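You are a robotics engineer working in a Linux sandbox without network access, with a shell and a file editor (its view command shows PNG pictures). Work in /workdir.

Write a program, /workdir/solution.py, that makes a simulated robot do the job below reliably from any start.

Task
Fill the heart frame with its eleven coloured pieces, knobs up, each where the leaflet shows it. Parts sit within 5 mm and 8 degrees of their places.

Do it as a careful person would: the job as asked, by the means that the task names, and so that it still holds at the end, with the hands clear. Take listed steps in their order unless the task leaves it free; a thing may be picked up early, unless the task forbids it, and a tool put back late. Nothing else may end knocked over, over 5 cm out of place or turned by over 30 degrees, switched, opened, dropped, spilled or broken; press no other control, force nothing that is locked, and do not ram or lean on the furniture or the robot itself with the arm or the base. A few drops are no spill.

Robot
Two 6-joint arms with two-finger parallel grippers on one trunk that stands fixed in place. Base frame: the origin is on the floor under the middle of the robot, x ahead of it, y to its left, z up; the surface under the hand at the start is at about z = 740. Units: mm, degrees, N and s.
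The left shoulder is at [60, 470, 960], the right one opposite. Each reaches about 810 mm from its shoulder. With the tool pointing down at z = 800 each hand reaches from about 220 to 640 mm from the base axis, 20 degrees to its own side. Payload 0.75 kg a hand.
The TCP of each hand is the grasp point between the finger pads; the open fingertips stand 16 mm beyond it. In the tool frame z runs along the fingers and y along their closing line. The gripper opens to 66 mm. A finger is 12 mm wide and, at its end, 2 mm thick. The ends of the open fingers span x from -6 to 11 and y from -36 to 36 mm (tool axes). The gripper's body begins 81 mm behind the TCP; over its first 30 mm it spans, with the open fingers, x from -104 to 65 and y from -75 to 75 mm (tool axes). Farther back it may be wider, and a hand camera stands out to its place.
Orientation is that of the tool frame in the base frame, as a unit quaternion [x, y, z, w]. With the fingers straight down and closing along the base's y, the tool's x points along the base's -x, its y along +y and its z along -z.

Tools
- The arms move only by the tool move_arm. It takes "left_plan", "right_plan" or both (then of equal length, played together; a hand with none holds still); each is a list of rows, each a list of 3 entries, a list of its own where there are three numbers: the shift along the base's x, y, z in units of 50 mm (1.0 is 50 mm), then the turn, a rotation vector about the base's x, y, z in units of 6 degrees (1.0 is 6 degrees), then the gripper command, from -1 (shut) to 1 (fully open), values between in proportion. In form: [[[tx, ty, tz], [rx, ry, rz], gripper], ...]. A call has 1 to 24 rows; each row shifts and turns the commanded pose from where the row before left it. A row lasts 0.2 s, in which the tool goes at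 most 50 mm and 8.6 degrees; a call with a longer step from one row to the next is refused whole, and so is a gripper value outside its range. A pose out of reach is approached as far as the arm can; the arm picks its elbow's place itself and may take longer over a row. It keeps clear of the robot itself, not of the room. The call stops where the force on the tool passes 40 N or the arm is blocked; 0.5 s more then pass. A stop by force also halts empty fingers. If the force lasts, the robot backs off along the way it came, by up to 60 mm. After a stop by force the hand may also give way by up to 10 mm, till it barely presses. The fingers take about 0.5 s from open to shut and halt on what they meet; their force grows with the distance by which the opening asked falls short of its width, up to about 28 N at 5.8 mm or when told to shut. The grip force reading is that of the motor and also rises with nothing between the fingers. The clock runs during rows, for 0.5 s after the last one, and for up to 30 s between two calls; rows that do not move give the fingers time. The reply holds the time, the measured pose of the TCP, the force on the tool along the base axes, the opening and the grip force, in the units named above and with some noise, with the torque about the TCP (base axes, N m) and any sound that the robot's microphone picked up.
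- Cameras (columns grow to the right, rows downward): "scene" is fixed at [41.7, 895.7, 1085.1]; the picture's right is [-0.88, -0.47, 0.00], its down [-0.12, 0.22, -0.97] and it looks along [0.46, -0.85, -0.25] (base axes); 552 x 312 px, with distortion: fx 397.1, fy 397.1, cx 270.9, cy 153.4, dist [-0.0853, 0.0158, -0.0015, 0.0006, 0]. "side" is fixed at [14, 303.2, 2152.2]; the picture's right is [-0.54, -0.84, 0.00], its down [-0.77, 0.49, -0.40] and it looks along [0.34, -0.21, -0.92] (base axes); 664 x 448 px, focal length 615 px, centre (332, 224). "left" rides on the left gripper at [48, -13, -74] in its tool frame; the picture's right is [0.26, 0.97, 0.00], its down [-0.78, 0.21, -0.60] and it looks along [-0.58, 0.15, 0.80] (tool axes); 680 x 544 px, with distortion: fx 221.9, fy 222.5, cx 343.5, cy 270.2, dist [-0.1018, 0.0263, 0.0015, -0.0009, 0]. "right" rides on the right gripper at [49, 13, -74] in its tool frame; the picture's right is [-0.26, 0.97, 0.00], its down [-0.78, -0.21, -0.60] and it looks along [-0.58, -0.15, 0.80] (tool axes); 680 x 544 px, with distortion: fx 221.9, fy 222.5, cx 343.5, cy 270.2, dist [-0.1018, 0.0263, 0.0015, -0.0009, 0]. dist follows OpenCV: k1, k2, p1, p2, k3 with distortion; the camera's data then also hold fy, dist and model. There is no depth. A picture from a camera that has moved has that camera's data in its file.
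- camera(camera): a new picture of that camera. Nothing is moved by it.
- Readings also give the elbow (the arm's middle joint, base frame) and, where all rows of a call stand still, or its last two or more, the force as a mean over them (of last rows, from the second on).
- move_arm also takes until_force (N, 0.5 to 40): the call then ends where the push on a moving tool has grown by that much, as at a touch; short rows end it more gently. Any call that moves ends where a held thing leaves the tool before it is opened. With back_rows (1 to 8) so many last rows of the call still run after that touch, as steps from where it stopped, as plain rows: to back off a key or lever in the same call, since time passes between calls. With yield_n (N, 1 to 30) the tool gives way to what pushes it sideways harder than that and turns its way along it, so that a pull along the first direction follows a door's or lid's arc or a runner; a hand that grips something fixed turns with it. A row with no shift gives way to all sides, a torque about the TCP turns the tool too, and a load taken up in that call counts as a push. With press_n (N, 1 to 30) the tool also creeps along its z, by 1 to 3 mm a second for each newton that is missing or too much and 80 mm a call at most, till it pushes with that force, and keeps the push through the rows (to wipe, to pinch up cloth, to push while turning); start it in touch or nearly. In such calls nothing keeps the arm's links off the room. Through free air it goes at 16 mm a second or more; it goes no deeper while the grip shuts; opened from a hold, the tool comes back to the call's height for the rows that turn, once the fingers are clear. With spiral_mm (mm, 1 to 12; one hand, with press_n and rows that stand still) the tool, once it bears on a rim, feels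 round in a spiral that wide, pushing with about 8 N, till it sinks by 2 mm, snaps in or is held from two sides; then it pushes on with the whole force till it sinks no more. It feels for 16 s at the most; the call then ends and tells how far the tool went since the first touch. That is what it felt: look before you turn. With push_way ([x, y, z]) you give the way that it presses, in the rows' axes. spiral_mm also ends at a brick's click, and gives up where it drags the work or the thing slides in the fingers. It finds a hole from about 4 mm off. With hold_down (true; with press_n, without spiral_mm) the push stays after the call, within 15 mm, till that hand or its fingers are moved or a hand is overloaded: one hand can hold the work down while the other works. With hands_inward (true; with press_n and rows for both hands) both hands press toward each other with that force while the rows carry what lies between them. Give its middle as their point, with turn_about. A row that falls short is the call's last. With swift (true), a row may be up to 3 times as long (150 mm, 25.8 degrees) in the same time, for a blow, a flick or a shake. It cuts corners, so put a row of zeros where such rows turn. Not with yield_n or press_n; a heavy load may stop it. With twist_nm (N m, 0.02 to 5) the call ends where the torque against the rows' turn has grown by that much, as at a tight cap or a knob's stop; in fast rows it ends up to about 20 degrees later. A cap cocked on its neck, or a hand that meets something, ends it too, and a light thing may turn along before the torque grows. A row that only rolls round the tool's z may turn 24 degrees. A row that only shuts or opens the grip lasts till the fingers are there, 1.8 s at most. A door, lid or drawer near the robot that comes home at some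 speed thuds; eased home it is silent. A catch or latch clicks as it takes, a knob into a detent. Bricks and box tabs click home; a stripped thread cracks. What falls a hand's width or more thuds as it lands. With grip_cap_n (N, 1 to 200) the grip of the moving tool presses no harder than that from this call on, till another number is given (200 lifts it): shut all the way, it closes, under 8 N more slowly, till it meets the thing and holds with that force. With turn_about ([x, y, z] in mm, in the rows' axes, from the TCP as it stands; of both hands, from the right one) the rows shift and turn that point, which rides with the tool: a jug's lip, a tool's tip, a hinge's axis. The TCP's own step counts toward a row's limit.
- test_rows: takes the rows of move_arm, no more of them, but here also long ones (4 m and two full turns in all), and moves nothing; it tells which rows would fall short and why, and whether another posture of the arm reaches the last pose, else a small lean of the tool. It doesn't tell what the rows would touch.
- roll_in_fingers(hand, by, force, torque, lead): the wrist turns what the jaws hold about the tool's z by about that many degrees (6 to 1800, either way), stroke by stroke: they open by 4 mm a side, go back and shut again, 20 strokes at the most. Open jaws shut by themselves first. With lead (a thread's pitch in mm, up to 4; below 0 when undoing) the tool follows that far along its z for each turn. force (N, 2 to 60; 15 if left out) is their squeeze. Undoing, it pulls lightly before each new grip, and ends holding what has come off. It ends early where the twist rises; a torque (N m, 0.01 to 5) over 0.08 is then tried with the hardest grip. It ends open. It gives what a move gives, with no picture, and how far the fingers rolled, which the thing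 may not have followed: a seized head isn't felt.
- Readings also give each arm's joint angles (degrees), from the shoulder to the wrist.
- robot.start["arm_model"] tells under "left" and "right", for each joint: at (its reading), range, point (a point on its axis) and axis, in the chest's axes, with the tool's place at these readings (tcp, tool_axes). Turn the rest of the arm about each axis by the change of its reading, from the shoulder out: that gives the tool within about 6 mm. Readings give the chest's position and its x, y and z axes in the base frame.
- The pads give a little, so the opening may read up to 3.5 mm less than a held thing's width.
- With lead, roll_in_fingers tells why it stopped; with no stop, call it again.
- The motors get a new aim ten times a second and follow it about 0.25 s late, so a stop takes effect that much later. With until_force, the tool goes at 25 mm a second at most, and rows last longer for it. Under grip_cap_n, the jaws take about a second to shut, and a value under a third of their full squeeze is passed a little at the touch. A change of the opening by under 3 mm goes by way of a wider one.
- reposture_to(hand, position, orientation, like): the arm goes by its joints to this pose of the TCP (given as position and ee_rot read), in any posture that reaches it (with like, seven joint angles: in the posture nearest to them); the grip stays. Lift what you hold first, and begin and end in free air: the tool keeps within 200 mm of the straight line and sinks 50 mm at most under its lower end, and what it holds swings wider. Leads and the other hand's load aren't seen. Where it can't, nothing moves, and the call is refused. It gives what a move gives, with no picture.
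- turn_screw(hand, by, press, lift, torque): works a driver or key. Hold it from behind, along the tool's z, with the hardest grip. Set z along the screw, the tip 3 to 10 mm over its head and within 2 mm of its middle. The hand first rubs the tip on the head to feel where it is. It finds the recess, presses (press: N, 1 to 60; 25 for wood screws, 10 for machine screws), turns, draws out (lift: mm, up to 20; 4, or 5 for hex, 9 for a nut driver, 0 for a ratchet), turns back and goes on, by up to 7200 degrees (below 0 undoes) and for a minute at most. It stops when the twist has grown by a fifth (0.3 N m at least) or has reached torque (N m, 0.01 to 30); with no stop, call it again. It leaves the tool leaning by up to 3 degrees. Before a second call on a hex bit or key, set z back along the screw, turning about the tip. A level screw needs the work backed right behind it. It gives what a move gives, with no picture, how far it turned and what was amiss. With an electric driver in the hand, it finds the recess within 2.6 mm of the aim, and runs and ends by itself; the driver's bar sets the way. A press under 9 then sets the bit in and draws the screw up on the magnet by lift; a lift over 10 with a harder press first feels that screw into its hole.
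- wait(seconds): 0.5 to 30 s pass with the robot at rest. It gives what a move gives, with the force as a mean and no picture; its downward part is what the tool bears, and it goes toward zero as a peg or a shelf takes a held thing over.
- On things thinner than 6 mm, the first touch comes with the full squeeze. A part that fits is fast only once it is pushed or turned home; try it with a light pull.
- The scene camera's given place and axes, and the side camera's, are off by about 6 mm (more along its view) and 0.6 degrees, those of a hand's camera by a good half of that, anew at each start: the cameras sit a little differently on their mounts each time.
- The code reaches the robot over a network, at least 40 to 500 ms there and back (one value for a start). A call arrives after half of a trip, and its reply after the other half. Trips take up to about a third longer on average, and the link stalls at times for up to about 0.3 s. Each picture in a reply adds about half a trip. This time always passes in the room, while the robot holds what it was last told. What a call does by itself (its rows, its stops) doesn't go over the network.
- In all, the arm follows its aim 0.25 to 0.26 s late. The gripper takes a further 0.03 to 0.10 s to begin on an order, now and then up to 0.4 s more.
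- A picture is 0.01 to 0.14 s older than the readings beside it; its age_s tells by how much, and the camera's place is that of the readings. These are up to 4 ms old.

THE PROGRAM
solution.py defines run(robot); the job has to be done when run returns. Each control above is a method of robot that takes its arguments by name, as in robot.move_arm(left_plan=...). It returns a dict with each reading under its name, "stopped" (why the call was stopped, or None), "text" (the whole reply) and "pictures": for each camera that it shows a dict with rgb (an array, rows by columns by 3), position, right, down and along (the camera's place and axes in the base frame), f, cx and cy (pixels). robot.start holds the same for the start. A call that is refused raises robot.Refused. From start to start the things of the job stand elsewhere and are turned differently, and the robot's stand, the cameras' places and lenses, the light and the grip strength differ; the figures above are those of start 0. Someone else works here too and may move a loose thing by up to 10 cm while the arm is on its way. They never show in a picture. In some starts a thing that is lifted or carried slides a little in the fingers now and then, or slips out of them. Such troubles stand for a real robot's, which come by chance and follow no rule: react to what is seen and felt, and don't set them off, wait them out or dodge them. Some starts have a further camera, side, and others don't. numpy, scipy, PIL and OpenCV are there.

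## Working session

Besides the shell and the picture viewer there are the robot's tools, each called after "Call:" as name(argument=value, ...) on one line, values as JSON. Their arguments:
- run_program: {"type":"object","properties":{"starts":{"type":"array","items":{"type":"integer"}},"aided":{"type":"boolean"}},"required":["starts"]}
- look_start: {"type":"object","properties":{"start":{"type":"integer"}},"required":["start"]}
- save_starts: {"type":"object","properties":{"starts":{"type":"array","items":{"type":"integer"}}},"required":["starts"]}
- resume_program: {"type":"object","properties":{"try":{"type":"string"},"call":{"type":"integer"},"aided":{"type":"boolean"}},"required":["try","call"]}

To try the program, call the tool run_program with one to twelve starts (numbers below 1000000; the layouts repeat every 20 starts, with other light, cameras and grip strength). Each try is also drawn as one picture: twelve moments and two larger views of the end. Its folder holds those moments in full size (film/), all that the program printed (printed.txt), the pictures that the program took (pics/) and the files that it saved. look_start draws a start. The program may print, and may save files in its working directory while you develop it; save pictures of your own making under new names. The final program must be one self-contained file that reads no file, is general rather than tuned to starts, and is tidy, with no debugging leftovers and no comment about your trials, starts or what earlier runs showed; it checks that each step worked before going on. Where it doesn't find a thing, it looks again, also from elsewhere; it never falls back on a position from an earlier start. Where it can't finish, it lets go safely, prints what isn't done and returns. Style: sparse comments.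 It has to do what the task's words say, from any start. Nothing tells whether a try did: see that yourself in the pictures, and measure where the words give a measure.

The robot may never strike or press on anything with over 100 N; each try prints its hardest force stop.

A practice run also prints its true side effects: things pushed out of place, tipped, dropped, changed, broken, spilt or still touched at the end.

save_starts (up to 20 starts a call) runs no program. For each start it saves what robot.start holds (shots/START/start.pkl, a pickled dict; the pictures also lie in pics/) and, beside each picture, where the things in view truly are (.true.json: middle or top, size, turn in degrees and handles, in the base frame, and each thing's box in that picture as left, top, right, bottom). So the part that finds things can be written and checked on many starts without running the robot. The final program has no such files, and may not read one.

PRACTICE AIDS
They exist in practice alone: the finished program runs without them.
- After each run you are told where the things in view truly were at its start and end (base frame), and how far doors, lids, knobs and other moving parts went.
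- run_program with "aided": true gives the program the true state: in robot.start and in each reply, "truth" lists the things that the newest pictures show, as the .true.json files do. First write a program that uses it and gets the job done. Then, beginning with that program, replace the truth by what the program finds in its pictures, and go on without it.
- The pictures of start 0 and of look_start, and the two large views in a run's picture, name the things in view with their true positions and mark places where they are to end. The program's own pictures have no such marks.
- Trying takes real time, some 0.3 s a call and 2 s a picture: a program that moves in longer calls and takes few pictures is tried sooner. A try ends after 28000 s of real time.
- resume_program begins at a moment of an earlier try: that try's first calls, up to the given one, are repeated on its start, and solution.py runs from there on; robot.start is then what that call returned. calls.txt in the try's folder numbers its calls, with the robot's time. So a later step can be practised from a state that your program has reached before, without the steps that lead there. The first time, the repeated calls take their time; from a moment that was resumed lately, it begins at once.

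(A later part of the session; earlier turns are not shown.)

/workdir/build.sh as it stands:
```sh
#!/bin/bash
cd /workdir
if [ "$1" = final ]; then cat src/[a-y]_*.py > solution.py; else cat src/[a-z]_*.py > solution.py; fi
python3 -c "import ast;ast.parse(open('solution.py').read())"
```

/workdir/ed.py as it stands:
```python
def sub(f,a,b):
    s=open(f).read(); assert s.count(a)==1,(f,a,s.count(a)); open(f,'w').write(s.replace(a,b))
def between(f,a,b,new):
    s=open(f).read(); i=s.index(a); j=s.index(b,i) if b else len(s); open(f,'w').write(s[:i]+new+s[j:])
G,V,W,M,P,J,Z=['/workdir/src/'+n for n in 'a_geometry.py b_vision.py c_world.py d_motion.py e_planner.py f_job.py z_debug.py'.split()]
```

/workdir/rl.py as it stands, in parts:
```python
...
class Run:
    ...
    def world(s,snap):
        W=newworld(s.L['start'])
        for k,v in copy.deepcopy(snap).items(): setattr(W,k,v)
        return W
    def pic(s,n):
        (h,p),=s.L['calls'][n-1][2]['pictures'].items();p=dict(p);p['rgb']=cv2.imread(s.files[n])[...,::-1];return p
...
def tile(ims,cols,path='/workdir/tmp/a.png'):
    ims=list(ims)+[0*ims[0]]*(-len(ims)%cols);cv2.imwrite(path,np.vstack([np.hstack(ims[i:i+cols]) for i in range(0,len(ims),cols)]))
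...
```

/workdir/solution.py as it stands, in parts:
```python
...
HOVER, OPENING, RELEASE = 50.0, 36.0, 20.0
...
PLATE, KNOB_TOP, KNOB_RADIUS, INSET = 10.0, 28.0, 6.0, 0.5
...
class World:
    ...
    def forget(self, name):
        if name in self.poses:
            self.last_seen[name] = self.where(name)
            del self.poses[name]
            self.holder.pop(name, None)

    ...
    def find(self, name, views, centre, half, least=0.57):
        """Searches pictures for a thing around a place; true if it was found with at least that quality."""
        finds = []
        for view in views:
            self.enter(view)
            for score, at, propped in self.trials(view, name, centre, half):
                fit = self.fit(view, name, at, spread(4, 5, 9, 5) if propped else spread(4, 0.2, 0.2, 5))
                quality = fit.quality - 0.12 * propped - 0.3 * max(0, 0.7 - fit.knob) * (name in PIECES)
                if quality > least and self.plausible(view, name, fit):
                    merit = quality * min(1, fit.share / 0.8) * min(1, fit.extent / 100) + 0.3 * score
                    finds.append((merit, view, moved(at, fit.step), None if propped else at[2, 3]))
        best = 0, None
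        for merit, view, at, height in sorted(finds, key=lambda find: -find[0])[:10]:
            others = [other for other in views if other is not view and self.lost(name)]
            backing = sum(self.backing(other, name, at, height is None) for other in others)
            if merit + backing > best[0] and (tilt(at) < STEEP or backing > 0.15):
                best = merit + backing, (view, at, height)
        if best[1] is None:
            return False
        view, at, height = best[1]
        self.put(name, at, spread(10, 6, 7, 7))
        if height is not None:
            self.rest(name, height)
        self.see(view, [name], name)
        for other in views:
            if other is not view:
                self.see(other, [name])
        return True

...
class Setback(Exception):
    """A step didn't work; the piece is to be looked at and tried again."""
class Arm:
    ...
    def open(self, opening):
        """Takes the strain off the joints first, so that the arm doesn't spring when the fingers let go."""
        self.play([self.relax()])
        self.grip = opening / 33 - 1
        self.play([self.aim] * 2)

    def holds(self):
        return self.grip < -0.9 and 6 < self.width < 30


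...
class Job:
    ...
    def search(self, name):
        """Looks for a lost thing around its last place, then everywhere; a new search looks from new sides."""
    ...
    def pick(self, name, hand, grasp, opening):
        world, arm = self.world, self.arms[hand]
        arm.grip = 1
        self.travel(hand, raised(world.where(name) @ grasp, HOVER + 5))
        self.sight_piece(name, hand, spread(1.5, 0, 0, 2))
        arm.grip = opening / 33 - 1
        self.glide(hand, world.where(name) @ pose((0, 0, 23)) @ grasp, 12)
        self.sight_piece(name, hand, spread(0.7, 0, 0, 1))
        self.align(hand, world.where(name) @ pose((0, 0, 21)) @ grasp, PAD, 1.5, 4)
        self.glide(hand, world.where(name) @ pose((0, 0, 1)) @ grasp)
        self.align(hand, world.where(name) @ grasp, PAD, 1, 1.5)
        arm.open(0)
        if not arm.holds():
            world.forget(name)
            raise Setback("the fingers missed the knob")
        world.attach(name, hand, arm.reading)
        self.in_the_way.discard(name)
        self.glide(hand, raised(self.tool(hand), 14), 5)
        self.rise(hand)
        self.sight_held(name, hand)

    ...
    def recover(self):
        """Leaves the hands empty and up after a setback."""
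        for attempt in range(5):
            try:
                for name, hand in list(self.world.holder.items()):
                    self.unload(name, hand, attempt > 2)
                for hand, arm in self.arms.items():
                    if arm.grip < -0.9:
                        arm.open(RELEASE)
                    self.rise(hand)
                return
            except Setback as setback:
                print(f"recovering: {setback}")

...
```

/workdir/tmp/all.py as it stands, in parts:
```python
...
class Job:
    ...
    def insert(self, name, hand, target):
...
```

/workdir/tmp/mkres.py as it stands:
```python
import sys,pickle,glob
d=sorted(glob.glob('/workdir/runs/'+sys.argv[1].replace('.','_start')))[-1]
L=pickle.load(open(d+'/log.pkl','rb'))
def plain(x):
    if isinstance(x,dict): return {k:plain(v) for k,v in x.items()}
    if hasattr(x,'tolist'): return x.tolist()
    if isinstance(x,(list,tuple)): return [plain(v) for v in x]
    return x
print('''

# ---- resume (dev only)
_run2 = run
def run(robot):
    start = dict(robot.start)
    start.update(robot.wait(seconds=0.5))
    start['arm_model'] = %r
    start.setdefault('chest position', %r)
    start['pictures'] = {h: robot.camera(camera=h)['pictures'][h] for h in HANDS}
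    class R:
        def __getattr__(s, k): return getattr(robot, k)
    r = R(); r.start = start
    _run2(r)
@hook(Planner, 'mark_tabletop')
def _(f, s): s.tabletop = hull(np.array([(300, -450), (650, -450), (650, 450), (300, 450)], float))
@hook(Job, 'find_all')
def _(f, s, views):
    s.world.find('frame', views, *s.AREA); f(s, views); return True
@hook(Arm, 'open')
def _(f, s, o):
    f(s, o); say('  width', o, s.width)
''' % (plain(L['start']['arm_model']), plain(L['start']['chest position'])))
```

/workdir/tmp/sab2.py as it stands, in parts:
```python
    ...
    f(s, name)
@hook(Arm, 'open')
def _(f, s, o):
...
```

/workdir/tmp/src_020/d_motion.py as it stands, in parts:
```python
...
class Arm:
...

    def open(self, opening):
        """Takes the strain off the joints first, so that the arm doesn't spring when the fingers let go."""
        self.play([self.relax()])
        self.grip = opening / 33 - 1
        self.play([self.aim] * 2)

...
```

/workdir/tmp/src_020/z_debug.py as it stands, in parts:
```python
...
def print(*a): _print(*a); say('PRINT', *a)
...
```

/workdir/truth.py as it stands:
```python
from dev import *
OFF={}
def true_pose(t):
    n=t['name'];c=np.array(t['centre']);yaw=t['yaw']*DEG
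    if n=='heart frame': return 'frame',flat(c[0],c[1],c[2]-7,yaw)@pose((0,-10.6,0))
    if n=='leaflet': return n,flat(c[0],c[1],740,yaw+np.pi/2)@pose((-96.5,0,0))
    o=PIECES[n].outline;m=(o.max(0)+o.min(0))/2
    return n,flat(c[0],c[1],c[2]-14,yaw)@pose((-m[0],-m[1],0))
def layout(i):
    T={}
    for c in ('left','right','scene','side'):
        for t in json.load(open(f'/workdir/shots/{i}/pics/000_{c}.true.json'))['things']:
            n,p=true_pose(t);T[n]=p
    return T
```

Call:
run_program(starts=[123,124,125,126], aided=true)

```text
start 123: the program ran to its end; ended at 1330 s after 796 calls; force stops 0; side effects: none; picture: runs/020_start123/film.png
truly, at the start (base frame, mm): heart frame middle [478.0, -43.0, 747.0], turned -95.0 degrees; red square middle [614.0, -387.0, 754.0], turned -131.0 degrees; yellow triangle middle [354.0, 155.0, 754.0], turned -2.0 degrees; blue rhomboid middle [489.0, 299.0, 754.0], turned 29.0 degrees; white triangle middle [479.0, -457.0, 754.0], turned 20.0 degrees; green triangle middle [580.0, 151.0, 754.0], turned -85.0 degrees; purple triangle middle [488.0, -279.0, 754.0], turned -133.0 degrees; orange quadrant middle [682.0, 235.0, 754.0], turned -5.0 degrees; teal wedge middle [350.0, 299.0, 754.0], turned -67.0 degrees; pink wedge middle [586.0, -292.0, 754.0], turned 91.0 degrees; black quadrant middle [480.0, 181.0, 754.0], turned -110.0 degrees; brown quadrant middle [361.0, -241.0, 754.0], turned -21.0 degrees; leaflet middle [764.0, -96.0, 873.0], turned -92.0 degrees
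truly, at the end (base frame, mm): heart frame middle [478.0, -43.0, 747.0], turned -95.0 degrees; red square middle [426.0, -39.0, 760.0], turned -95.0 degrees; yellow triangle middle [443.0, -81.0, 760.0], turned -95.0 degrees; blue rhomboid middle [485.0, -64.0, 760.0], turned 85.0 degrees; white triangle middle [526.0, -48.0, 760.0], turned -95.0 degrees; green triangle middle [450.0, 0.0, 760.0], turned -95.0 degrees; purple triangle middle [490.0, -3.0, 760.0], turned -95.0 degrees; orange quadrant middle [501.0, -115.0, 760.0], turned -96.0 degrees; teal wedge middle [534.0, -108.0, 760.0], turned -94.0 degrees; pink wedge middle [536.0, -67.0, 760.0], turned -94.0 degrees; black quadrant middle [541.0, -7.0, 760.0], turned -96.0 degrees; brown quadrant middle [513.0, 24.0, 760.0], turned -94.0 degrees
green triangle: the left arm was stopped (out of reach)
green triangle: the left arm was stopped (out of reach)
yellow triangle: it slipped out
purple triangle: it slipped out
blue rhomboid: it slipped out
white triangle: the right arm was stopped (out of reach)
brown quadrant: the left arm was stopped (out of reach)
brown quadrant: the left arm was stopped (out of reach)
teal wedge: it slipped out
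All eleven pieces are in place.

start 124: the program ran to its end; ended at 1161 s after 659 calls; force stops 0; side effects: none; picture: runs/020_start124/film.png
truly, at the start (base frame, mm): heart frame middle [442.0, 37.0, 747.0], turned -92.0 degrees; red square middle [578.0, -204.0, 754.0], turned 98.0 degrees; yellow triangle middle [359.0, 280.0, 754.0], turned -24.0 degrees; blue rhomboid middle [408.0, 397.0, 754.0], turned -10.0 degrees; white triangle middle [472.0, -283.0, 754.0], turned -126.0 degrees; green triangle middle [611.0, 175.0, 754.0], turned -116.0 degrees; purple triangle middle [434.0, -176.0, 754.0], turned 89.0 degrees; orange quadrant middle [595.0, 353.0, 754.0], turned 90.0 degrees; teal wedge middle [453.0, 532.0, 754.0], turned 156.0 degrees; pink wedge middle [643.0, -351.0, 754.0], turned 179.0 degrees; black quadrant middle [498.0, 255.0, 754.0], turned -84.0 degrees; brown quadrant middle [354.0, -157.0, 754.0], turned -24.0 degrees
truly, at the end (base frame, mm): heart frame middle [442.0, 37.0, 747.0], turned -92.0 degrees; red square middle [390.0, 39.0, 760.0], turned -92.0 degrees; yellow triangle middle [410.0, -5.0, 760.0], turned -92.0 degrees; blue rhomboid middle [451.0, 17.0, 760.0], turned 88.0 degrees; white triangle middle [492.0, 35.0, 760.0], turned -92.0 degrees; green triangle middle [412.0, 79.0, 760.0], turned -92.0 degrees; purple triangle middle [453.0, 78.0, 760.0], turned -92.0 degrees; orange quadrant middle [471.0, -35.0, 760.0], turned -91.0 degrees; teal wedge middle [500.0, -27.0, 760.0], turned -91.0 degrees; pink wedge middle [501.0, 13.0, 760.0], turned -91.0 degrees; black quadrant middle [503.0, 75.0, 760.0], turned -94.0 degrees; brown quadrant middle [474.0, 106.0, 760.0],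 turned -92.0 degrees
red square: the right arm was stopped (out of reach)
yellow triangle: it slipped out
blue rhomboid: it slipped out
white triangle: the right arm was stopped (out of reach)
white triangle: it slipped out
   !! 297 stopped in row 1 (right hand): the held thing left the tool; the commanded pose is now the measured one
recovering: the right arm was stopped (stopped in row 1 (right hand): the held thing left the tool; the commanded pose is now the measured one)
   !! 338 stopped in row 2 (right hand): the held thing left the tool; the commanded pose is now the measured one
brown quadrant: the right arm was stopped (stopped in row 2 (right hand): the held thing left the tool; the commanded pose is now the measured one)
orange quadrant: the right arm was stopped (out of reach)
teal wedge: it slipped out
pink wedge: it slipped out
All eleven pieces are in place.

start 125: the program ran to its end; ended at 983 s after 650 calls; force stops 0; side effects: none; picture: runs/020_start125/film.png
truly, at the start (base frame, mm): heart frame middle [412.0, 7.0, 747.0], turned -87.0 degrees; red square middle [541.0, -307.0, 754.0], turned -153.0 degrees; yellow triangle middle [306.0, 209.0, 754.0], turned 23.0 degrees; blue rhomboid middle [444.0, 453.0, 754.0], turned -70.0 degrees; white triangle middle [401.0, -366.0, 754.0], turned 39.0 degrees; green triangle middle [536.0, 213.0, 754.0], turned -50.0 degrees; purple triangle middle [409.0, -224.0, 754.0], turned 85.0 degrees; orange quadrant middle [574.0, 382.0, 754.0], turned 7.0 degrees; teal wedge middle [364.0, 323.0, 754.0], turned -30.0 degrees; pink wedge middle [563.0, -182.0, 754.0], turned -46.0 degrees; black quadrant middle [422.0, 225.0, 754.0], turned -103.0 degrees; brown quadrant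 middle [315.0, -233.0, 754.0], turned -42.0 degrees; leaflet middle [736.0, 10.0, 873.0], turned -85.0 degrees
truly, at the end (base frame, mm): heart frame middle [412.0, 7.0, 747.0], turned -87.0 degrees; red square middle [359.0, 4.0, 760.0], turned -177.0 degrees; yellow triangle middle [383.0, -34.0, 760.0], turned -87.0 degrees; blue rhomboid middle [422.0, -12.0, 760.0], turned -86.0 degrees; white triangle middle [461.0, 10.0, 760.0], turned -87.0 degrees; green triangle middle [378.0, 45.0, 760.0], turned -87.0 degrees; purple triangle middle [418.0, 49.0, 760.0], turned -87.0 degrees; orange quadrant middle [446.0, -62.0, 760.0], turned -87.0 degrees; teal wedge middle [475.0, -49.0, 760.0], turned -85.0 degrees; pink wedge middle [472.0, -9.0, 760.0], turned -85.0 degrees; black quadrant middle [469.0, 51.0, 760.0], turned -89.0 degrees; brown quadrant middle [437.0, 78.0, 760.0], turned -88.0 degrees
red square: the right arm was stopped (out of reach)
green triangle: the left arm was stopped (out of reach)
yellow triangle: the right arm was stopped (out of reach)
white triangle: the right arm was stopped (out of reach)
brown quadrant: the left arm was stopped (out of reach)
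black quadrant: the left arm was stopped (out of reach)
teal wedge: the right arm was stopped (out of reach)
All eleven pieces are in place.

start 126: the program ran to its end; ended at 3129 s after 1211 calls; force stops 0; side effects: none; picture: runs/020_start126/film.png
truly, at the start (base frame, mm): heart frame middle [370.0, -33.0, 747.0], turned -91.0 degrees; red square middle [494.0, -466.0, 754.0], turned 77.0 degrees; yellow triangle middle [294.0, 134.0, 754.0], turned -3.0 degrees; blue rhomboid middle [427.0, 345.0, 754.0], turned 71.0 degrees; white triangle middle [428.0, -202.0, 754.0], turned 171.0 degrees; green triangle middle [485.0, 199.0, 754.0], turned -90.0 degrees; purple triangle middle [412.0, -310.0, 754.0], turned -176.0 degrees; orange quadrant middle [580.0, 316.0, 754.0], turned 150.0 degrees; teal wedge middle [338.0, 317.0, 754.0], turned 38.0 degrees; pink wedge middle [582.0, -291.0, 754.0], turned -41.0 degrees; black quadrant middle [388.0, 159.0, 754.0], turned -85.0 degrees; brown quadrant middle [283.0, -262.0, 754.0], turned -70.0 degrees; leaflet middle [674.0, 34.0, 873.0], turned -87.0 degrees
truly, at the end (base frame, mm): heart frame middle [370.0, -32.0, 747.0], turned -91.0 degrees; red square middle [318.0, -31.0, 760.0], turned -91.0 degrees; yellow triangle middle [339.0, -70.0, 760.0], turned -92.0 degrees; blue rhomboid middle [380.0, -53.0, 760.0], turned -92.0 degrees; white triangle middle [573.0, -81.0, 759.0], turned 120.0 degrees; green triangle middle [339.0, 9.0, 760.0], turned -92.0 degrees; purple triangle middle [379.0, 8.0, 760.0], turned -92.0 degrees; orange quadrant middle [398.0, -104.0, 760.0], turned -92.0 degrees; teal wedge middle [428.0, -96.0, 760.0], turned -92.0 degrees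; pink wedge middle [638.0, -192.0, 756.0], turned -48.0 degrees; black quadrant middle [431.0, 6.0, 760.0], turned -92.0 degrees; brown quadrant middle [401.0, 37.0, 760.0], turned -92.0 degrees
red square: the right arm was stopped (out of reach)
blue rhomboid: the left arm was stopped (out of reach)
white triangle: it slipped out
white triangle: the white triangle wasn't found
white triangle: the white triangle wasn't found
white triangle: the white triangle wasn't found
white triangle: the white triangle wasn't found
white triangle: the white triangle wasn't found
white triangle: the white triangle wasn't found
white triangle: the white triangle wasn't found
orange quadrant: the right arm was stopped (out of reach)
black quadrant: it slipped out
black quadrant: the fingers missed the plate
teal wedge: the left arm was stopped (out of reach)
teal wedge: the left arm was stopped (out of reach)
pink wedge: it slipped out
pink wedge: it has toppled and can't be taken
pink wedge: it has toppled and can't be taken
pink wedge: it has toppled and can't be taken
pink wedge: it has toppled and can't be taken
pink wedge: it has toppled and can't be taken
pink wedge: it has toppled and can't be taken
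pink wedge: it has toppled and can't be taken
white triangle: the fingers missed the knob
white triangle: the fingers missed the knob
white triangle: the fingers missed the knob
white triangle: the fingers missed the knob
white triangle: the fingers missed the knob
white triangle: it is out of reach
white triangle: it is out of reach
white triangle: it is out of reach
pink wedge: it has toppled and can't be taken
pink wedge: it has toppled and can't be taken
pink wedge: it has toppled and can't be taken
pink wedge: it has toppled and can't be taken
pink wedge: it has toppled and can't be taken
pink wedge: it has toppled and can't be taken
pink wedge: it has toppled and can't be taken
pink wedge: it has toppled and can't be taken
white triangle: it is out of reach
white triangle: it is out of reach
white triangle: it is out of reach
white triangle: it is out of reach
white triangle: it is out of reach
white triangle: it is out of reach
white triangle: it is out of reach
white triangle: it is out of reach
pink wedge: it has toppled and can't be taken
pink wedge: it has toppled and can't be taken
pink wedge: it has toppled and can't be taken
pink wedge: it has toppled and can't be taken
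pink wedge: it has toppled and can't be taken
pink wedge: it has toppled and can't be taken
pink wedge: it has toppled and can't be taken
pink wedge: it has toppled and can't be taken
Not in place: white triangle, pink wedge
```

```bash
cd /workdir && for s in 123 124 125 126; do echo == $s; grep -E 'SABOT|RIGHTING|find |PRINT' runs/020_start$s/debug.txt | sed -n '14,200p' | uniq -f2 | cut -c1-190 | head -70; done
```

```text
== 123
[65 128s] PRINT SABOTAGE flip green triangle [400. 100. 740.] 71.66857010531429
[67 131s] PRINT the left arm was stopped (out of reach)
[69 133s] PRINT green triangle: the left arm was stopped (out of reach)
[76 144s] find green triangle 76 [404.5  89.2 751.3 177.6  90.5]
[76 144s] RIGHTING green triangle left from [404.5  89.2 751.3 177.6  90.5] tool [401.6  93.6 775.2  41.9 179.5] to [395.7  90.9 773.2 -30.  144. ]
[97 180s] find green triangle 97 [398.   97.9 740.  -28.    0. ]
[191 317s] PRINT SABOTAGE flip yellow triangle [ 425. -200.  740.] 68.51365131608142
[195 327s] PRINT yellow triangle: it slipped out
[202 336s] find yellow triangle 202 [ 477.1 -181.1  741.5  116.1    2.9]
[243 403s] PRINT SABOTAGE flip purple triangle [ 500. -225.  740.] 71.04306190680934
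[245 406s] PRINT the right arm was stopped (out of reach)
[247 412s] PRINT purple triangle: it slipped out
[254 422s] find purple triangle 254 [ 559.9 -186.9  744.9  127.1   19.2]
[319 522s] PRINT SABOTAGE flip blue rhomboid [ 475. -250.  740.] 69.16190854985
[323 533s] PRINT blue rhomboid: it slipped out
[330 542s] find blue rhomboid 330 [ 551.9 -189.3  740.    43.7    0. ]
[391 621s] PRINT SABOTAGE flip white triangle [ 500. -225.  740.] 74.04180623288936
[393 624s] PRINT the right arm was stopped (out of reach)
[395 628s] PRINT white triangle: the right arm was stopped (out of reach)
[400 637s] find white triangle 400 [ 647.9 -189.   757.5 -145.3  125.9]
[400 637s] RIGHTING white triangle right from [ 647.9 -189.   757.5 -145.3  125.9] tool [ 627.8 -198.1  780.2   93.6  154.1] to [ 485.4 -262.1  783.1   70.   144. ]
[419 676s] find white triangle 419 [ 477.1 -253.   740.   105.6    0. ]
[477 774s] PRINT SABOTAGE flip brown quadrant [425. 100. 740.] 75.87837924206067
[479 778s] PRINT the left arm was stopped (out of reach)
[481 780s] PRINT brown quadrant: the left arm was stopped (out of reach)
[488 792s] find brown quadrant 488 NOT FOUND
[490 805s] find brown quadrant 490 NOT FOUND
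[507 842s] find brown quadrant 507 [372.7 -84.5 760.6 -50.2  89.9]
[507 842s] RIGHTING brown quadrant right from [372.7 -84.5 760.6 -50.2  89.9] tool [366.1 -83.5 788.9  39.8 165. ] to [ 354.7 -112.5  785.7   40.   141.4]
[526 902s] find brown quadrant 526 [ 352.5 -104.3  740.   -66.5    0. ]
[698 1162s] PRINT SABOTAGE flip teal wedge [ 450. -225.  740.] 66.63557523031311
[702 1172s] PRINT teal wedge: it slipped out
[709 1182s] find teal wedge 709 [ 473.2 -207.8  753.4   32.5  113.1]
[709 1182s] RIGHTING teal wedge right from [ 473.2 -207.8  753.4   32.5  113.1] tool [ 458.7 -208.6  774.3  122.5  166.9] to [ 430.3 -238.7  773.8  120.   144. ]
[729 1216s] find teal wedge 729 [ 429.  -248.3  740.    31.6    0. ]
[796 1330s] PRINT All eleven pieces are in place.
== 124
[33 82s] PRINT SABOTAGE flip red square [ 525. -200.  740.] 71.9441351896254
[35 86s] PRINT the right arm was stopped (out of reach)
[37 88s] PRINT red square: the right arm was stopped (out of reach)
[42 97s] find red square 42 [ 576.9 -167.3  740.   130.4    0. ]
[112 207s] PRINT SABOTAGE flip yellow triangle [400. 250. 740.] 71.79584506688587
[116 218s] PRINT yellow triangle: it slipped out
[123 228s] find yellow triangle 123 [438.6 233.7 740.   21.2   0. ]
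[188 339s] PRINT SABOTAGE flip blue rhomboid [425. 325. 740.] 69.5165294063213
[192 350s] PRINT blue rhomboid: it slipped out
[199 360s] find blue rhomboid 199 [ 448.1  270.9  758.7 -159.3   90.5]
[199 360s] RIGHTING blue rhomboid left from [ 448.1  270.9  758.7 -159.3   90.5] tool [444.1 275.1 782.7  69.8 179.5] to [410.3 299.  778.7  70.  144. ]
[218 394s] find blue rhomboid 218 [396.3 300.1 740.   77.3   0. ]
[257 460s] PRINT SABOTAGE flip white triangle [ 450. -175.  740.] 72.68502528683766
[259 464s] PRINT the right arm was stopped (out of reach)
[261 466s] PRINT white triangle: the right arm was stopped (out of reach)
[266 475s] find white triangle 266 [ 638.8 -166.4  740.    69.     0. ]
[296 529s] PRINT white triangle: it slipped out
[297 530s] PRINT    !! 297 stopped in row 1 (right hand): the held thing left the tool; the commanded pose is now the measured one
[297 530s] PRINT recovering: the right arm was stopped (stopped in row 1 (right hand): the held thing left the tool; the commanded pose is now the measured one)
[304 542s] find white triangle 304 [ 529.7 -246.5  740.   129.7    0. ]
[338 607s] PRINT    !! 338 stopped in row 2 (right hand): the held thing left the tool; the commanded pose is now the measured one
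[338 607s] PRINT brown quadrant: the right arm was stopped (stopped in row 2 (right hand): the held thing left the tool; the commanded pose is now the measured one)
[346 619s] find brown quadrant 346 [ 348.8 -154.8  740.   -24.     0. ]
[425 759s] PRINT SABOTAGE flip orange quadrant [ 475. -175.  740.] 68.45498345225984
[427 763s] PRINT the right arm was stopped (out of reach)
[429 765s] PRINT orange quadrant: the right arm was stopped (out of reach)
[434 774s] find orange quadrant 434 [ 651.5 -116.6  740.  -161.5    0. ]
[507 889s] PRINT SABOTAGE flip teal wedge [475. 275. 740.] 67.61314086356964
[511 899s] PRINT teal wedge: it slipped out
[518 909s] find teal wedge 518 [375.6 256.  740.   42.8   0. ]
[591 1030s] PRINT SABOTAGE flip pink wedge [450. 225. 740.] 72.12542485998699
[595 1041s] PRINT pink wedge: it slipped out
[602 1051s] find pink wedge 602 [659.6 247.3 740.   93.1   0. ]
[659 1161s] PRINT All eleven pieces are in place.
== 125
[30 70s] PRINT SABOTAGE flip red square [ 500. -250.  740.] 71.52421204634047
[32 73s] PRINT the right arm was stopped (out of reach)
[34 75s] PRINT red square: the right arm was stopped (out of reach)
[39 83s] find red square 39 [ 621.3 -286.   761.2  123.   141.6]
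[39 83s] RIGHTING red square right from [ 621.3 -286.   761.2  123.   141.6] tool [ 606.6 -262.2  776.1   70.3  148.4] to [ 570.5 -280.1  788.1   20.   144. ]
[57 116s] find red square 57 [ 551.1 -277.5  740.  -113.5    0. ]
[102 183s] PRINT SABOTAGE flip green triangle [500. 225. 740.] 73.79643402840651
[104 186s] PRINT the left arm was stopped (out of reach)
[106 188s] PRINT green triangle: the left arm was stopped (out of reach)
[111 195s] find green triangle 111 [539.6 189.7 740.   42.3   0. ]
[171 279s] PRINT SABOTAGE flip yellow triangle [ 500. -250.  740.] 73.05962636184411
[173 282s] PRINT the right arm was stopped (out of reach)
[175 285s] PRINT yellow triangle: the right arm was stopped (out of reach)
[180 292s] find yellow triangle 180 [ 667.1 -294.2  740.   -94.1    0. ]
[305 452s] PRINT SABOTAGE flip white triangle [ 450. -225.  740.] 67.7366647341041
[307 455s] PRINT the right arm was stopped (out of reach)
[309 457s] PRINT white triangle: the right arm was stopped (out of reach)
[314 464s] find white triangle 314 [ 608.6 -198.2  758.4 -133.   125.9]
[314 464s] RIGHTING white triangle right from [ 608.6 -198.2  758.4 -133.   125.9] tool [ 590.9 -211.4  781.1  106.1  154.1] to [ 550.3 -290.9  783.1   30.   144. ]
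[333 501s] find white triangle 333 [ 549.6 -275.9  740.    64.4    0. ]
[395 594s] PRINT SABOTAGE flip brown quadrant [525. 275. 740.] 73.79578129850852
[397 597s] PRINT the left arm was stopped (out of reach)
[399 599s] PRINT brown quadrant: the left arm was stopped (out of reach)
[404 606s] find brown quadrant 404 [601.5 238.  740.   11.9   0. ]
[492 729s] PRINT SABOTAGE flip black quadrant [475. 200. 740.] 68.4016757861806
[494 732s] PRINT the left arm was stopped (out of reach)
[496 734s] PRINT black quadrant: the left arm was stopped (out of reach)
[501 742s] find black quadrant 501 [574.5 241.5 759.7  35.5 135.7]
[501 742s] RIGHTING black quadrant left from [574.5 241.5 759.7  35.5 135.7] tool [594.8 257.9 778.6 -18.5 150.5] to [533.7 232.6 786.5 -20.  141.4]
[519 783s] find black quadrant 519 [520.  240.  740.  117.9   0. ]
[581 885s] PRINT SABOTAGE flip teal wedge [ 425. -175.  740.] 66.1393199207867
[583 888s] PRINT the right arm was stopped (out of reach)
[585 890s] PRINT teal wedge: the right arm was stopped (out of reach)
[590 898s] find teal wedge 590 [ 468.4 -162.3  740.    -9.8    0. ]
[650 983s] PRINT All eleven pieces are in place.
== 126
[32 82s] PRINT SABOTAGE flip red square [ 500. -250.  740.] 71.66318108199157
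[34 86s] PRINT the right arm was stopped (out of reach)
[36 88s] PRINT red square: the right arm was stopped (out of reach)
[41 96s] find red square 41 [ 646.2 -213.5  761.1   31.1  141.9]
[41 96s] RIGHTING red square right from [ 646.2 -213.5  761.1   31.1  141.9] tool [ 626.5 -229.4  776.   -22.   148.1] to [ 484.4 -218.   788.5   20.   144. ]
[60 137s] find red square 60 [ 496.8 -225.5  740.   155.8    0. ]
[226 389s] PRINT SABOTAGE flip blue rhomboid [450. 275. 740.] 70.79868089857658
[228 393s] PRINT the left arm was stopped (out of reach)
[230 395s] PRINT blue rhomboid: the left arm was stopped (out of reach)
[235 403s] find blue rhomboid 235 [520.8 210.2 740.  -79.1   0. ]
[278 476s] PRINT SABOTAGE flip white triangle [ 450. -200.  740.] 72.7215957176576
[280 479s] PRINT the right arm was stopped (out of reach)
[282 485s] PRINT white triangle: it slipped out
[289 495s] find white triangle 289 NOT FOUND
[292 508s] find white triangle 292 NOT FOUND
[310 547s] find white triangle 310 NOT FOUND
[328 609s] find white triangle 328 NOT FOUND
[328 609s] PRINT white triangle: the white triangle wasn't found
[332 646s] find white triangle 332 NOT FOUND
[335 659s] find white triangle 335 NOT FOUND
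[353 701s] find white triangle 353 NOT FOUND
[371 762s] find white triangle 371 NOT FOUND
[371 762s] PRINT white triangle: the white triangle wasn't found
[375 800s] find white triangle 375 NOT FOUND
[377 814s] find white triangle 377 NOT FOUND
[395 857s] find white triangle 395 NOT FOUND
[413 919s] find white triangle 413 NOT FOUND
[413 919s] PRINT white triangle: the white triangle wasn't found
[417 955s] find white triangle 417 NOT FOUND
[420 968s] find white triangle 420 NOT FOUND
[438 1005s] find white triangle 438 NOT FOUND
[456 1067s] find white triangle 456 NOT FOUND
[456 1067s] PRINT white triangle: the white triangle wasn't found
[460 1104s] find white triangle 460 NOT FOUND
[463 1117s] find white triangle 463 NOT FOUND
[481 1156s] find white triangle 481 NOT FOUND
[499 1216s] find white triangle 499 NOT FOUND
[499 1216s] PRINT white triangle: the white triangle wasn't found
[503 1254s] find white triangle 503 NOT FOUND
[506 1266s] find white triangle 506 NOT FOUND
[524 1304s] find white triangle 524 NOT FOUND
[542 1365s] find white triangle 542 NOT FOUND
[542 1365s] PRINT white triangle: the white triangle wasn't found
[546 1402s] find white triangle 546 NOT FOUND
[549 1416s] find white triangle 549 NOT FOUND
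[567 1455s] find white triangle 567 NOT FOUND
[585 1516s] find white triangle 585 NOT FOUND
[585 1516s] PRINT white triangle: the white triangle wasn't found
[662 1668s] PRINT SABOTAGE flip orange quadrant [ 475. -200.  740.] 75.79547096623932
[664 1672s] PRINT the right arm was stopped (out of reach)
[666 1674s] PRINT orange quadrant: the right arm was stopped (out of reach)
[671 1682s] find orange quadrant 671 NOT FOUND
[674 1695s] find orange quadrant 674 [ 492.6  -54.6  760.1 -164.2   90.6]
[674 1695s] RIGHTING orange quadrant right from [ 492.6  -54.6  760.1 -164.2   90.6] tool [485.5 -54.5 788.4 105.7 169.4] to [ 386.3 -193.8  784.5  110.   144. ]
[694 1742s] find orange quadrant 694 [ 379.7 -196.7  757.2   15.8  132.8]
[694 1742s] RIGHTING orange quadrant right from [ 379.7 -196.7  757.2   15.8  132.8] tool [ 398.1 -187.5  776.4  109.1  157.2] to [ 387.9 -220.2  784.4   80.   144. ]
[712 1780s] find orange quadrant 712 [ 396.8 -228.1  740.    -2.9    0. ]
[748 1842s] PRINT SABOTAGE flip black quadrant [450. 175. 740.] 67.56235620891022
[752 1853s] PRINT black quadrant: it slipped out
[759 1863s] find black quadrant 759 [ 535.7  284.3  757.5 -111.6  133.4]
[759 1863s] RIGHTING black quadrant left from [ 535.7  284.3  757.5 -111.6  133.4] tool [515.3 290.2 776.3  90.  156.6] to [486.3 358.  785.1 100.  144. ]
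[766 1882s] PRINT black quadrant: the fingers missed the plate
[773 1893s] find black quadrant 773 [562.3 340.1 758.5 -55.2 133. ]
[773 1893s] RIGHTING black quadrant left from [562.3 340.1 758.5 -55.2 133. ] tool [546.1 325.1 777.2 -47.1 144.1] to [559.9 358.3 784.6 -50.  141.4]
[793 1938s] find black quadrant 793 [548.5 353.2 740.  138.4   0. ]
[832 2008s] PRINT SABOTAGE flip teal wedge [450. 150. 740.] 72.72310373465373
[834 2011s] PRINT the left arm was stopped (out of reach)
[836 2015s] PRINT teal wedge: the left arm was stopped (out of reach)
[843 2026s] find teal wedge 843 [486.2 118.7 740.   97.7   0. ]
[905 2139s] PRINT SABOTAGE flip pink wedge [ 475. -200.  740.] 72.73938058154988
```

```bash
cd /workdir && cp -r src tmp/src_020 && grep -E 'SABOT|RIGHTING|find |PRINT|PLAN' runs/020_start126/debug.txt | awk -F'[[ ]' '$2>=905' | uniq -f2 | cut -c1-170 | head -50; cat > tmp/v2.py <<'EOF'
import sys;sys.path.insert(0,'/workdir')
from rl import *
R=Run('020.126');ims=[]
for n in (289,292): ims.append(R.pic(n)['rgb'][...,::-1].copy())
ns=[n for n in R.files if n>907][:2]
for n in ns: ims.append(R.pic(n)['rgb'][...,::-1].copy())
for n in (289,ns[0],len(R.L['calls'])-3):
    print(n,[ {k:v for k,v in t.items() if k not in ('box','size')} for t in R.L['calls'][n-1][2].get('truth',[]) if t['name'] in('white triangle','pink wedge','leaflet')])
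tile(ims,2)
EOF
python3 tmp/v2.py
```

```text
[905 2139s] PRINT SABOTAGE flip pink wedge [ 475. -200.  740.] 72.73938058154988
[909 2150s] PRINT pink wedge: it slipped out
[916 2160s] find pink wedge 916 NOT FOUND
[919 2169s] find pink wedge 919 [ 644.4 -197.5  752.7  132.9  114.2]
[919 2169s] PRINT pink wedge: it has toppled and can't be taken
[927 2190s] find white triangle 927 NOT FOUND
[929 2201s] find white triangle 929 NOT FOUND
[947 2242s] find white triangle 947 NOT FOUND
[965 2302s] find white triangle 965 [411.2 -35.8 745.9 -91.8   0. ]
[965 2302s] PLAN white triangle right lean -5 final from [411.2 -35.8 745.9 -91.8   0. ]
[974 2347s] PRINT white triangle: the fingers missed the knob
[982 2362s] find white triangle 982 NOT FOUND
[985 2376s] find white triangle 985 NOT FOUND
[1003 2417s] find white triangle 1003 NOT FOUND
[1021 2478s] find white triangle 1021 [411.4 -35.9 745.9 -91.8   0. ]
[1021 2478s] PLAN white triangle right lean 5 final from [411.4 -35.9 745.9 -91.8   0. ]
[1030 2522s] PRINT white triangle: the fingers missed the knob
[1037 2532s] find white triangle 1037 NOT FOUND
[1039 2546s] find white triangle 1039 NOT FOUND
[1057 2585s] find white triangle 1057 NOT FOUND
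[1075 2647s] find white triangle 1075 [412.1 -31.7 745.9 -92.    0. ]
[1075 2647s] PLAN white triangle right lean 5 final from [412.1 -31.7 745.9 -92.    0. ]
[1083 2689s] PRINT white triangle: the fingers missed the knob
[1091 2706s] find white triangle 1091 NOT FOUND
[1094 2724s] find white triangle 1094 NOT FOUND
[1112 2768s] find white triangle 1112 NOT FOUND
[1130 2829s] find white triangle 1130 [411.5 -35.5 745.9 -91.9   0. ]
[1130 2829s] PLAN white triangle right lean 5 final from [411.5 -35.5 745.9 -91.9   0. ]
[1139 2873s] PRINT white triangle: the fingers missed the knob
[1146 2885s] find white triangle 1146 NOT FOUND
[1149 2902s] find white triangle 1149 NOT FOUND
[1167 2949s] find white triangle 1167 [422.2 -45.7 746.  128.9   0. ]
[1167 2949s] PLAN white triangle right lean -5 final from [422.2 -45.7 746.  128.9   0. ]
[1174 2993s] PRINT white triangle: the fingers missed the knob
[1182 3010s] find white triangle 1182 NOT FOUND
[1184 3021s] find white triangle 1184 NOT FOUND
[1202 3061s] find white triangle 1202 [ 705.7 -163.7  762.     3.7   20.1]
[1202 3061s] PRINT white triangle: it is out of reach
[1202 3061s] PRINT pink wedge: it has toppled and can't be taken
[1206 3098s] PRINT white triangle: it is out of reach
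[1206 3098s] PRINT pink wedge: it has toppled and can't be taken
[1211 3129s] PRINT Not in place: white triangle, pink wedge
289 [{'name': 'white triangle', 'centre': [573.0, -81.0, 759.0], 'yaw': 120.0, 'tilt': 59, 'foot_top_z': [715.0, 802.0]}, {'name': 'pink wedge', 'centre': [583.0, -297.0, 754.0], 'yaw': -38.0, 'tilt': 0, 'foot_top_z': [740.0, 768.0]}, {'name': 'leaflet', 'centre': [674.0, 34.0, 873.0], 'yaw': -87.0, 'tilt': 0, 'foot_top_z': [740.0, 1005.0]}]
914 [{'name': 'white triangle', 'centre': [573.0, -81.0, 759.0], 'yaw': 120.0, 'tilt': 59, 'foot_top_z': [715.0, 802.0]}, {'name': 'pink wedge', 'centre': [638.0, -192.0, 756.0], 'yaw': -48.0, 'tilt': 114, 'foot_top_z': [732.0, 780.0]}, {'name': 'leaflet', 'centre': [674.0, 35.0, 873.0], 'yaw': -87.0, 'tilt': 0, 'foot_top_z': [740.0, 1005.0]}]
1208 [{'name': 'white triangle', 'centre': [573.0, -81.0, 759.0], 'yaw': 120.0, 'tilt': 59, 'foot_top_z': [715.0, 802.0]}, {'name': 'pink wedge', 'centre': [638.0, -192.0, 756.0], 'yaw': -48.0, 'tilt': 114, 'foot_top_z': [732.0, 780.0]}, {'name': 'leaflet', 'centre': [674.0, 35.0, 873.0], 'yaw': -87.0, 'tilt': 0, 'foot_top_z': [740.0, 1005.0]}]
```

View /workdir/tmp/a.png

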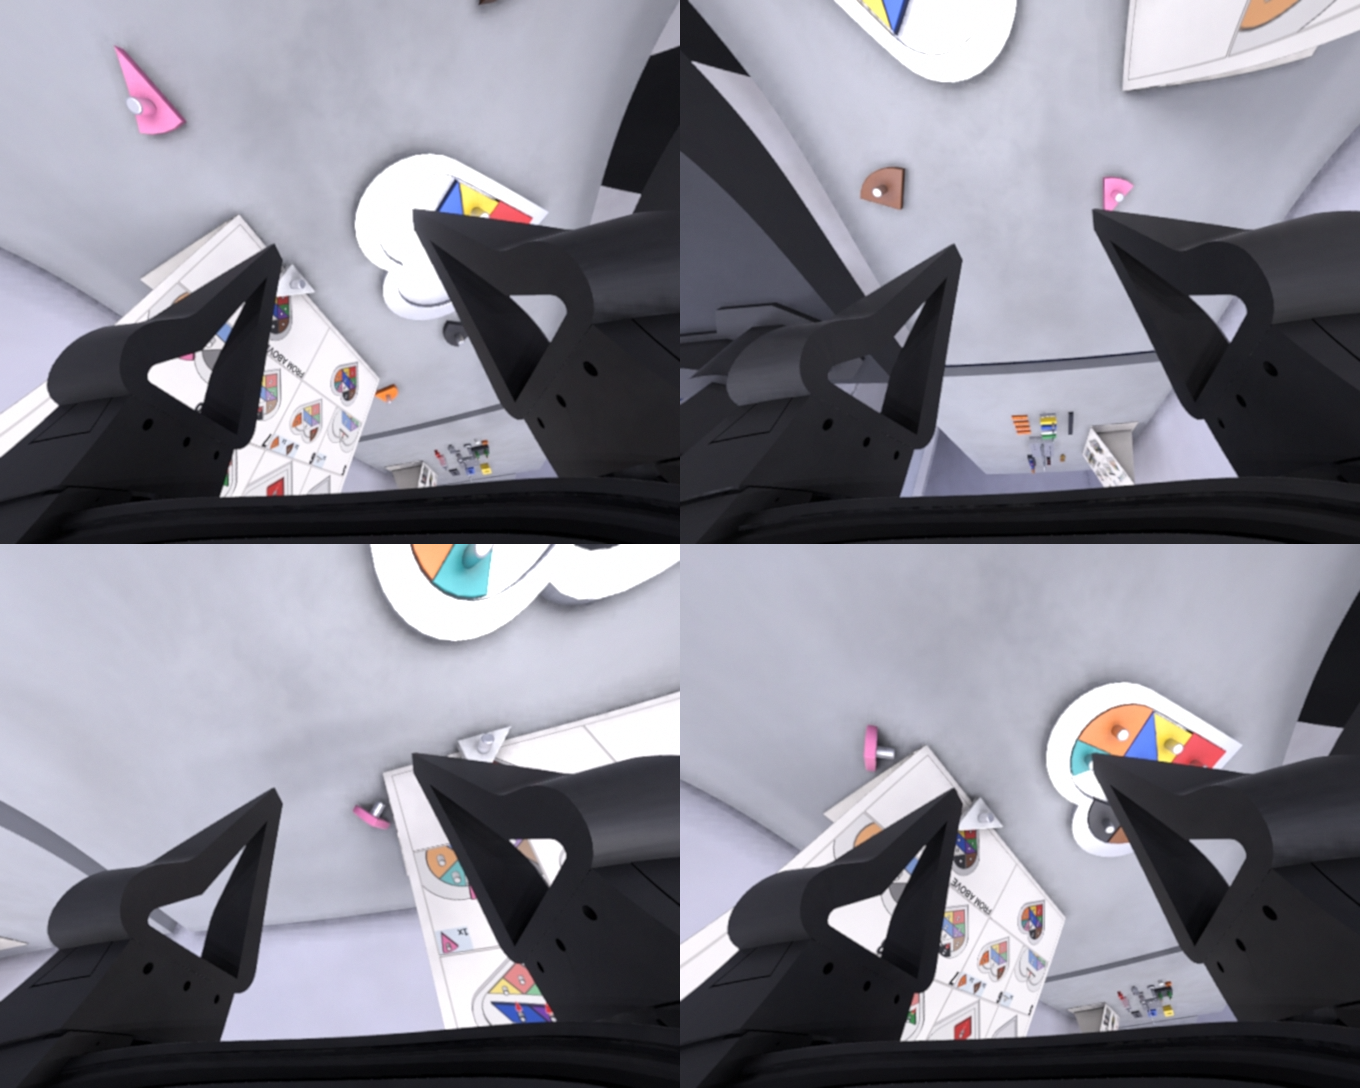

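```bash
cd /workdir && cat > tmp/e4.py <<'EOF'
import sys;sys.path.insert(0,'/workdir')
from ed import *
sub(M,'''    def holds(self):
        return self.grip < -0.9 and 6 < self.width < 30
''','''    def holds(self, widest=30):
        return self.grip < -0.9 and 6 < self.width < widest
''')
sub(J,'''        if not arm.holds():
            world.forget(name)
            raise Setback("the fingers missed the knob")''','''        if not arm.holds(2 * KNOB_RADIUS + 4):
            world.forget(name)
            raise Setback("the fingers missed the knob")''')
sub(J,'''                        arm.open(RELEASE)
''','''                        arm.open(min(arm.width + 12, OPENING))
''')
sub(W,'''        """Searches pictures for a thing around a place; true if it was found with at least that quality."""''',
'''        """Searches pictures for a thing around a place; for a lost thing, the other pictures have a say too."""''')
EOF
python3 tmp/e4.py && ./build.sh final && awk 'length>120 {print FNR}' solution.py; wc -l solution.py; grep -n '#' solution.py; python3 -m pyflakes solution.py 2>&1 | head; python3 - <<'EOF'
import ast,re
s=open('/workdir/solution.py').read();t=ast.parse(s)
names=set()
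for n in ast.walk(t):
    if isinstance(n,(ast.FunctionDef,ast.ClassDef)): names.add(n.name)
    if isinstance(n,ast.Name) and isinstance(n.ctx,ast.Store): names.add(n.id)
    if isinstance(n,ast.Attribute) and isinstance(n.ctx,ast.Store): names.add(n.attr)
    if isinstance(n,ast.arg): names.add(n.arg)
    if isinstance(n,ast.alias): names.add(n.asname or n.name)
print('once:',[n for n in names if len(re.findall(r'\b'+re.escape(n)+r'\b',s))<2])
print([w for w in ('open(','pickle','truth','debug','time.') if re.search(r'(?<![\w.])'+re.escape(w),s)])
EOF
sed -n '/    def trials/,/    def confirm/p' solution.py
```

```text
1767 solution.py
25:# Camera mounts in the tool frame: position and rotation vector in degrees.
30:# One finger in the tool frame, y measured from its pad.
896:            # The white rim itself looks like a white piece on its edge.
python3.13: No module named pyflakes
once: []
['open(']
    def trials(self, view, name, centre, half):
        """Poses at which a picture may show a thing: flat, propped up where it is crowded, toppled if it was lost."""
        plan = Plan(self, view, TABLE + SHAPES[name].face, centre, half)
        if not plan.valid.any():
            return
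        if name == "frame":
            yield from ((score, at, False) for score, at in outline_guesses(plan, [heart(OUTER), heart(POCKET)], 2))
            return
        piece, room, lost = PIECES[name], self.room_for(plan), self.lost(name)
        props = [(8, np.eye(4)), (18, np.eye(4))] + [(15, lean) for lean in self.LEANS if lost]
        guesses = outline_guesses(plan, [piece.outline], 1, room * self.unexplained(plan)) if lost else []
        plan.even_out()
        guesses += piece_guesses(plan, piece, room)
        if lost and piece.white and "frame" in self.poses:
            # The white rim itself looks like a white piece on its edge.
            room = room * (heart_distance(place(inv(self.poses["frame"]), plan.points), OUTER) > 8)
        guesses += piece_guesses(plan, piece, room, toppled=True) if lost else []
        for score, at in guesses:
            ray, toppled = (plan.eye - at[:3, 3]) / (plan.eye[2] - TABLE), tilt(at) > STEEP
            inside = "frame" in self.poses and heart_distance((inv(self.poses["frame"]) @ at)[:2, 3], POCKET) < 0
            yield score, pose(FLOOR * inside * ray) @ at, toppled
            if self.crowded(name, at):
                for height, lean in props[:2] if toppled else props:
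                    yield score, pose(height * ray) @ at @ lean, True

    def unexplained(self, plan):
        """Weights for a plan's edges: those on and around known things count, their own edges little."""
        points = (plan.points + 5 * (plan.eye - plan.points) / (plan.eye[2] - TABLE)).reshape(-1, 3)
        gaps = [outside(PIECES[name].sides, place(inv(self.where(name)), points)[:, :2]) for name in self.known(PIECES)]
        if "frame" in self.poses:
            gaps += [heart_distance(place(inv(self.poses["frame"]), points), radius) for radius in (POCKET, OUTER)]
        return (np.where(np.abs(gaps).min(0) < 4, 0.3, 1) * (np.min(gaps, 0) < 50)).reshape(plan.valid.shape)

    def plausible(self, view, name, fit):
        """Whether a fit shows enough of the thing, in its own colour, not in the rim and not where another piece is."""
        if fit.share < 0.45 or name not in PIECES:
            return fit.share >= 0.45
        at = moved(fit.pose, fit.step)
        if "frame" in self.poses:
            core = place(inv(self.poses["frame"]) @ at, PIECES[name].marks[:, :3] * (0.8, 0.8, 0))
            if ((heart_distance(core, POCKET) > 0) & (heart_distance(core, OUTER) < 0) & (core[:, 2] < RIM - 5)).any():
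                return False
        return has_colour(PIECES[name], fit.face, view.ceiling) and all(
            norm((self.where(other) - at)[:3, 3]) > 12 for other in self.known(PIECES) if other != name)

    def find(self, name, views, centre, half, least=0.57):
        """Searches pictures for a thing around a place; for a lost thing, the other pictures have a say too."""
        finds = []
        for view in views:
            self.enter(view)
            for score, at, propped in self.trials(view, name, centre, half):
                fit = self.fit(view, name, at, spread(4, 5, 9, 5) if propped else spread(4, 0.2, 0.2, 5))
                quality = fit.quality - 0.12 * propped - 0.3 * max(0, 0.7 - fit.knob) * (name in PIECES)
                if quality > least and self.plausible(view, name, fit):
                    merit = quality * min(1, fit.share / 0.8) * min(1, fit.extent / 100) + 0.3 * score
                    finds.append((merit, view, moved(at, fit.step), None if propped else at[2, 3]))
        best = 0, None
        for merit, view, at, height in sorted(finds, key=lambda find: -find[0])[:10]:
            others = [other for other in views if other is not view and self.lost(name)]
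            backing = sum(self.backing(other, name, at, height is None) for other in others)
            if merit + backing > best[0] and (tilt(at) < STEEP or backing > 0.15):
                best = merit + backing, (view, at, height)
        if best[1] is None:
            return False
        view, at, height = best[1]
        self.put(name, at, spread(10, 6, 7, 7))
        if height is not None:
            self.rest(name, height)
        self.see(view, [name], name)
        for other in views:
            if other is not view:
                self.see(other, [name])
        return True

    def backing(self, view, name, at, propped):
        """How much a picture speaks for or against a thing's being at a pose."""
        self.enter(view)
        fit = self.fit(view, name, at, spread(2, 3, 4, 3) if propped else spread(2, 0.2, 0.2, 3))
        return (fit.quality - 0.55) * min(1, fit.share / 0.8) * min(1, fit.extent / 100)

    def confirm(self, view, name):
```

```bash
cd /workdir && sed -i 's/arm\.open(/arm.set_opening(/; s/def open(self/def set_opening(self/' src/d_motion.py src/f_job.py && sed -i "s/hook(Arm, 'open')/hook(Arm, 'set_opening')/" tmp/sab2.py tmp/mkres.py && ./build.sh final && grep -n 'open(' solution.py; grep -c set_opening solution.py; awk 'length>120 {print FNR}' solution.py; cp -r src tmp/src_021; md5sum solution.py
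```

```text
6
3b5347d2c4e15e0a1c5176ba4a5e70c7  solution.py
```

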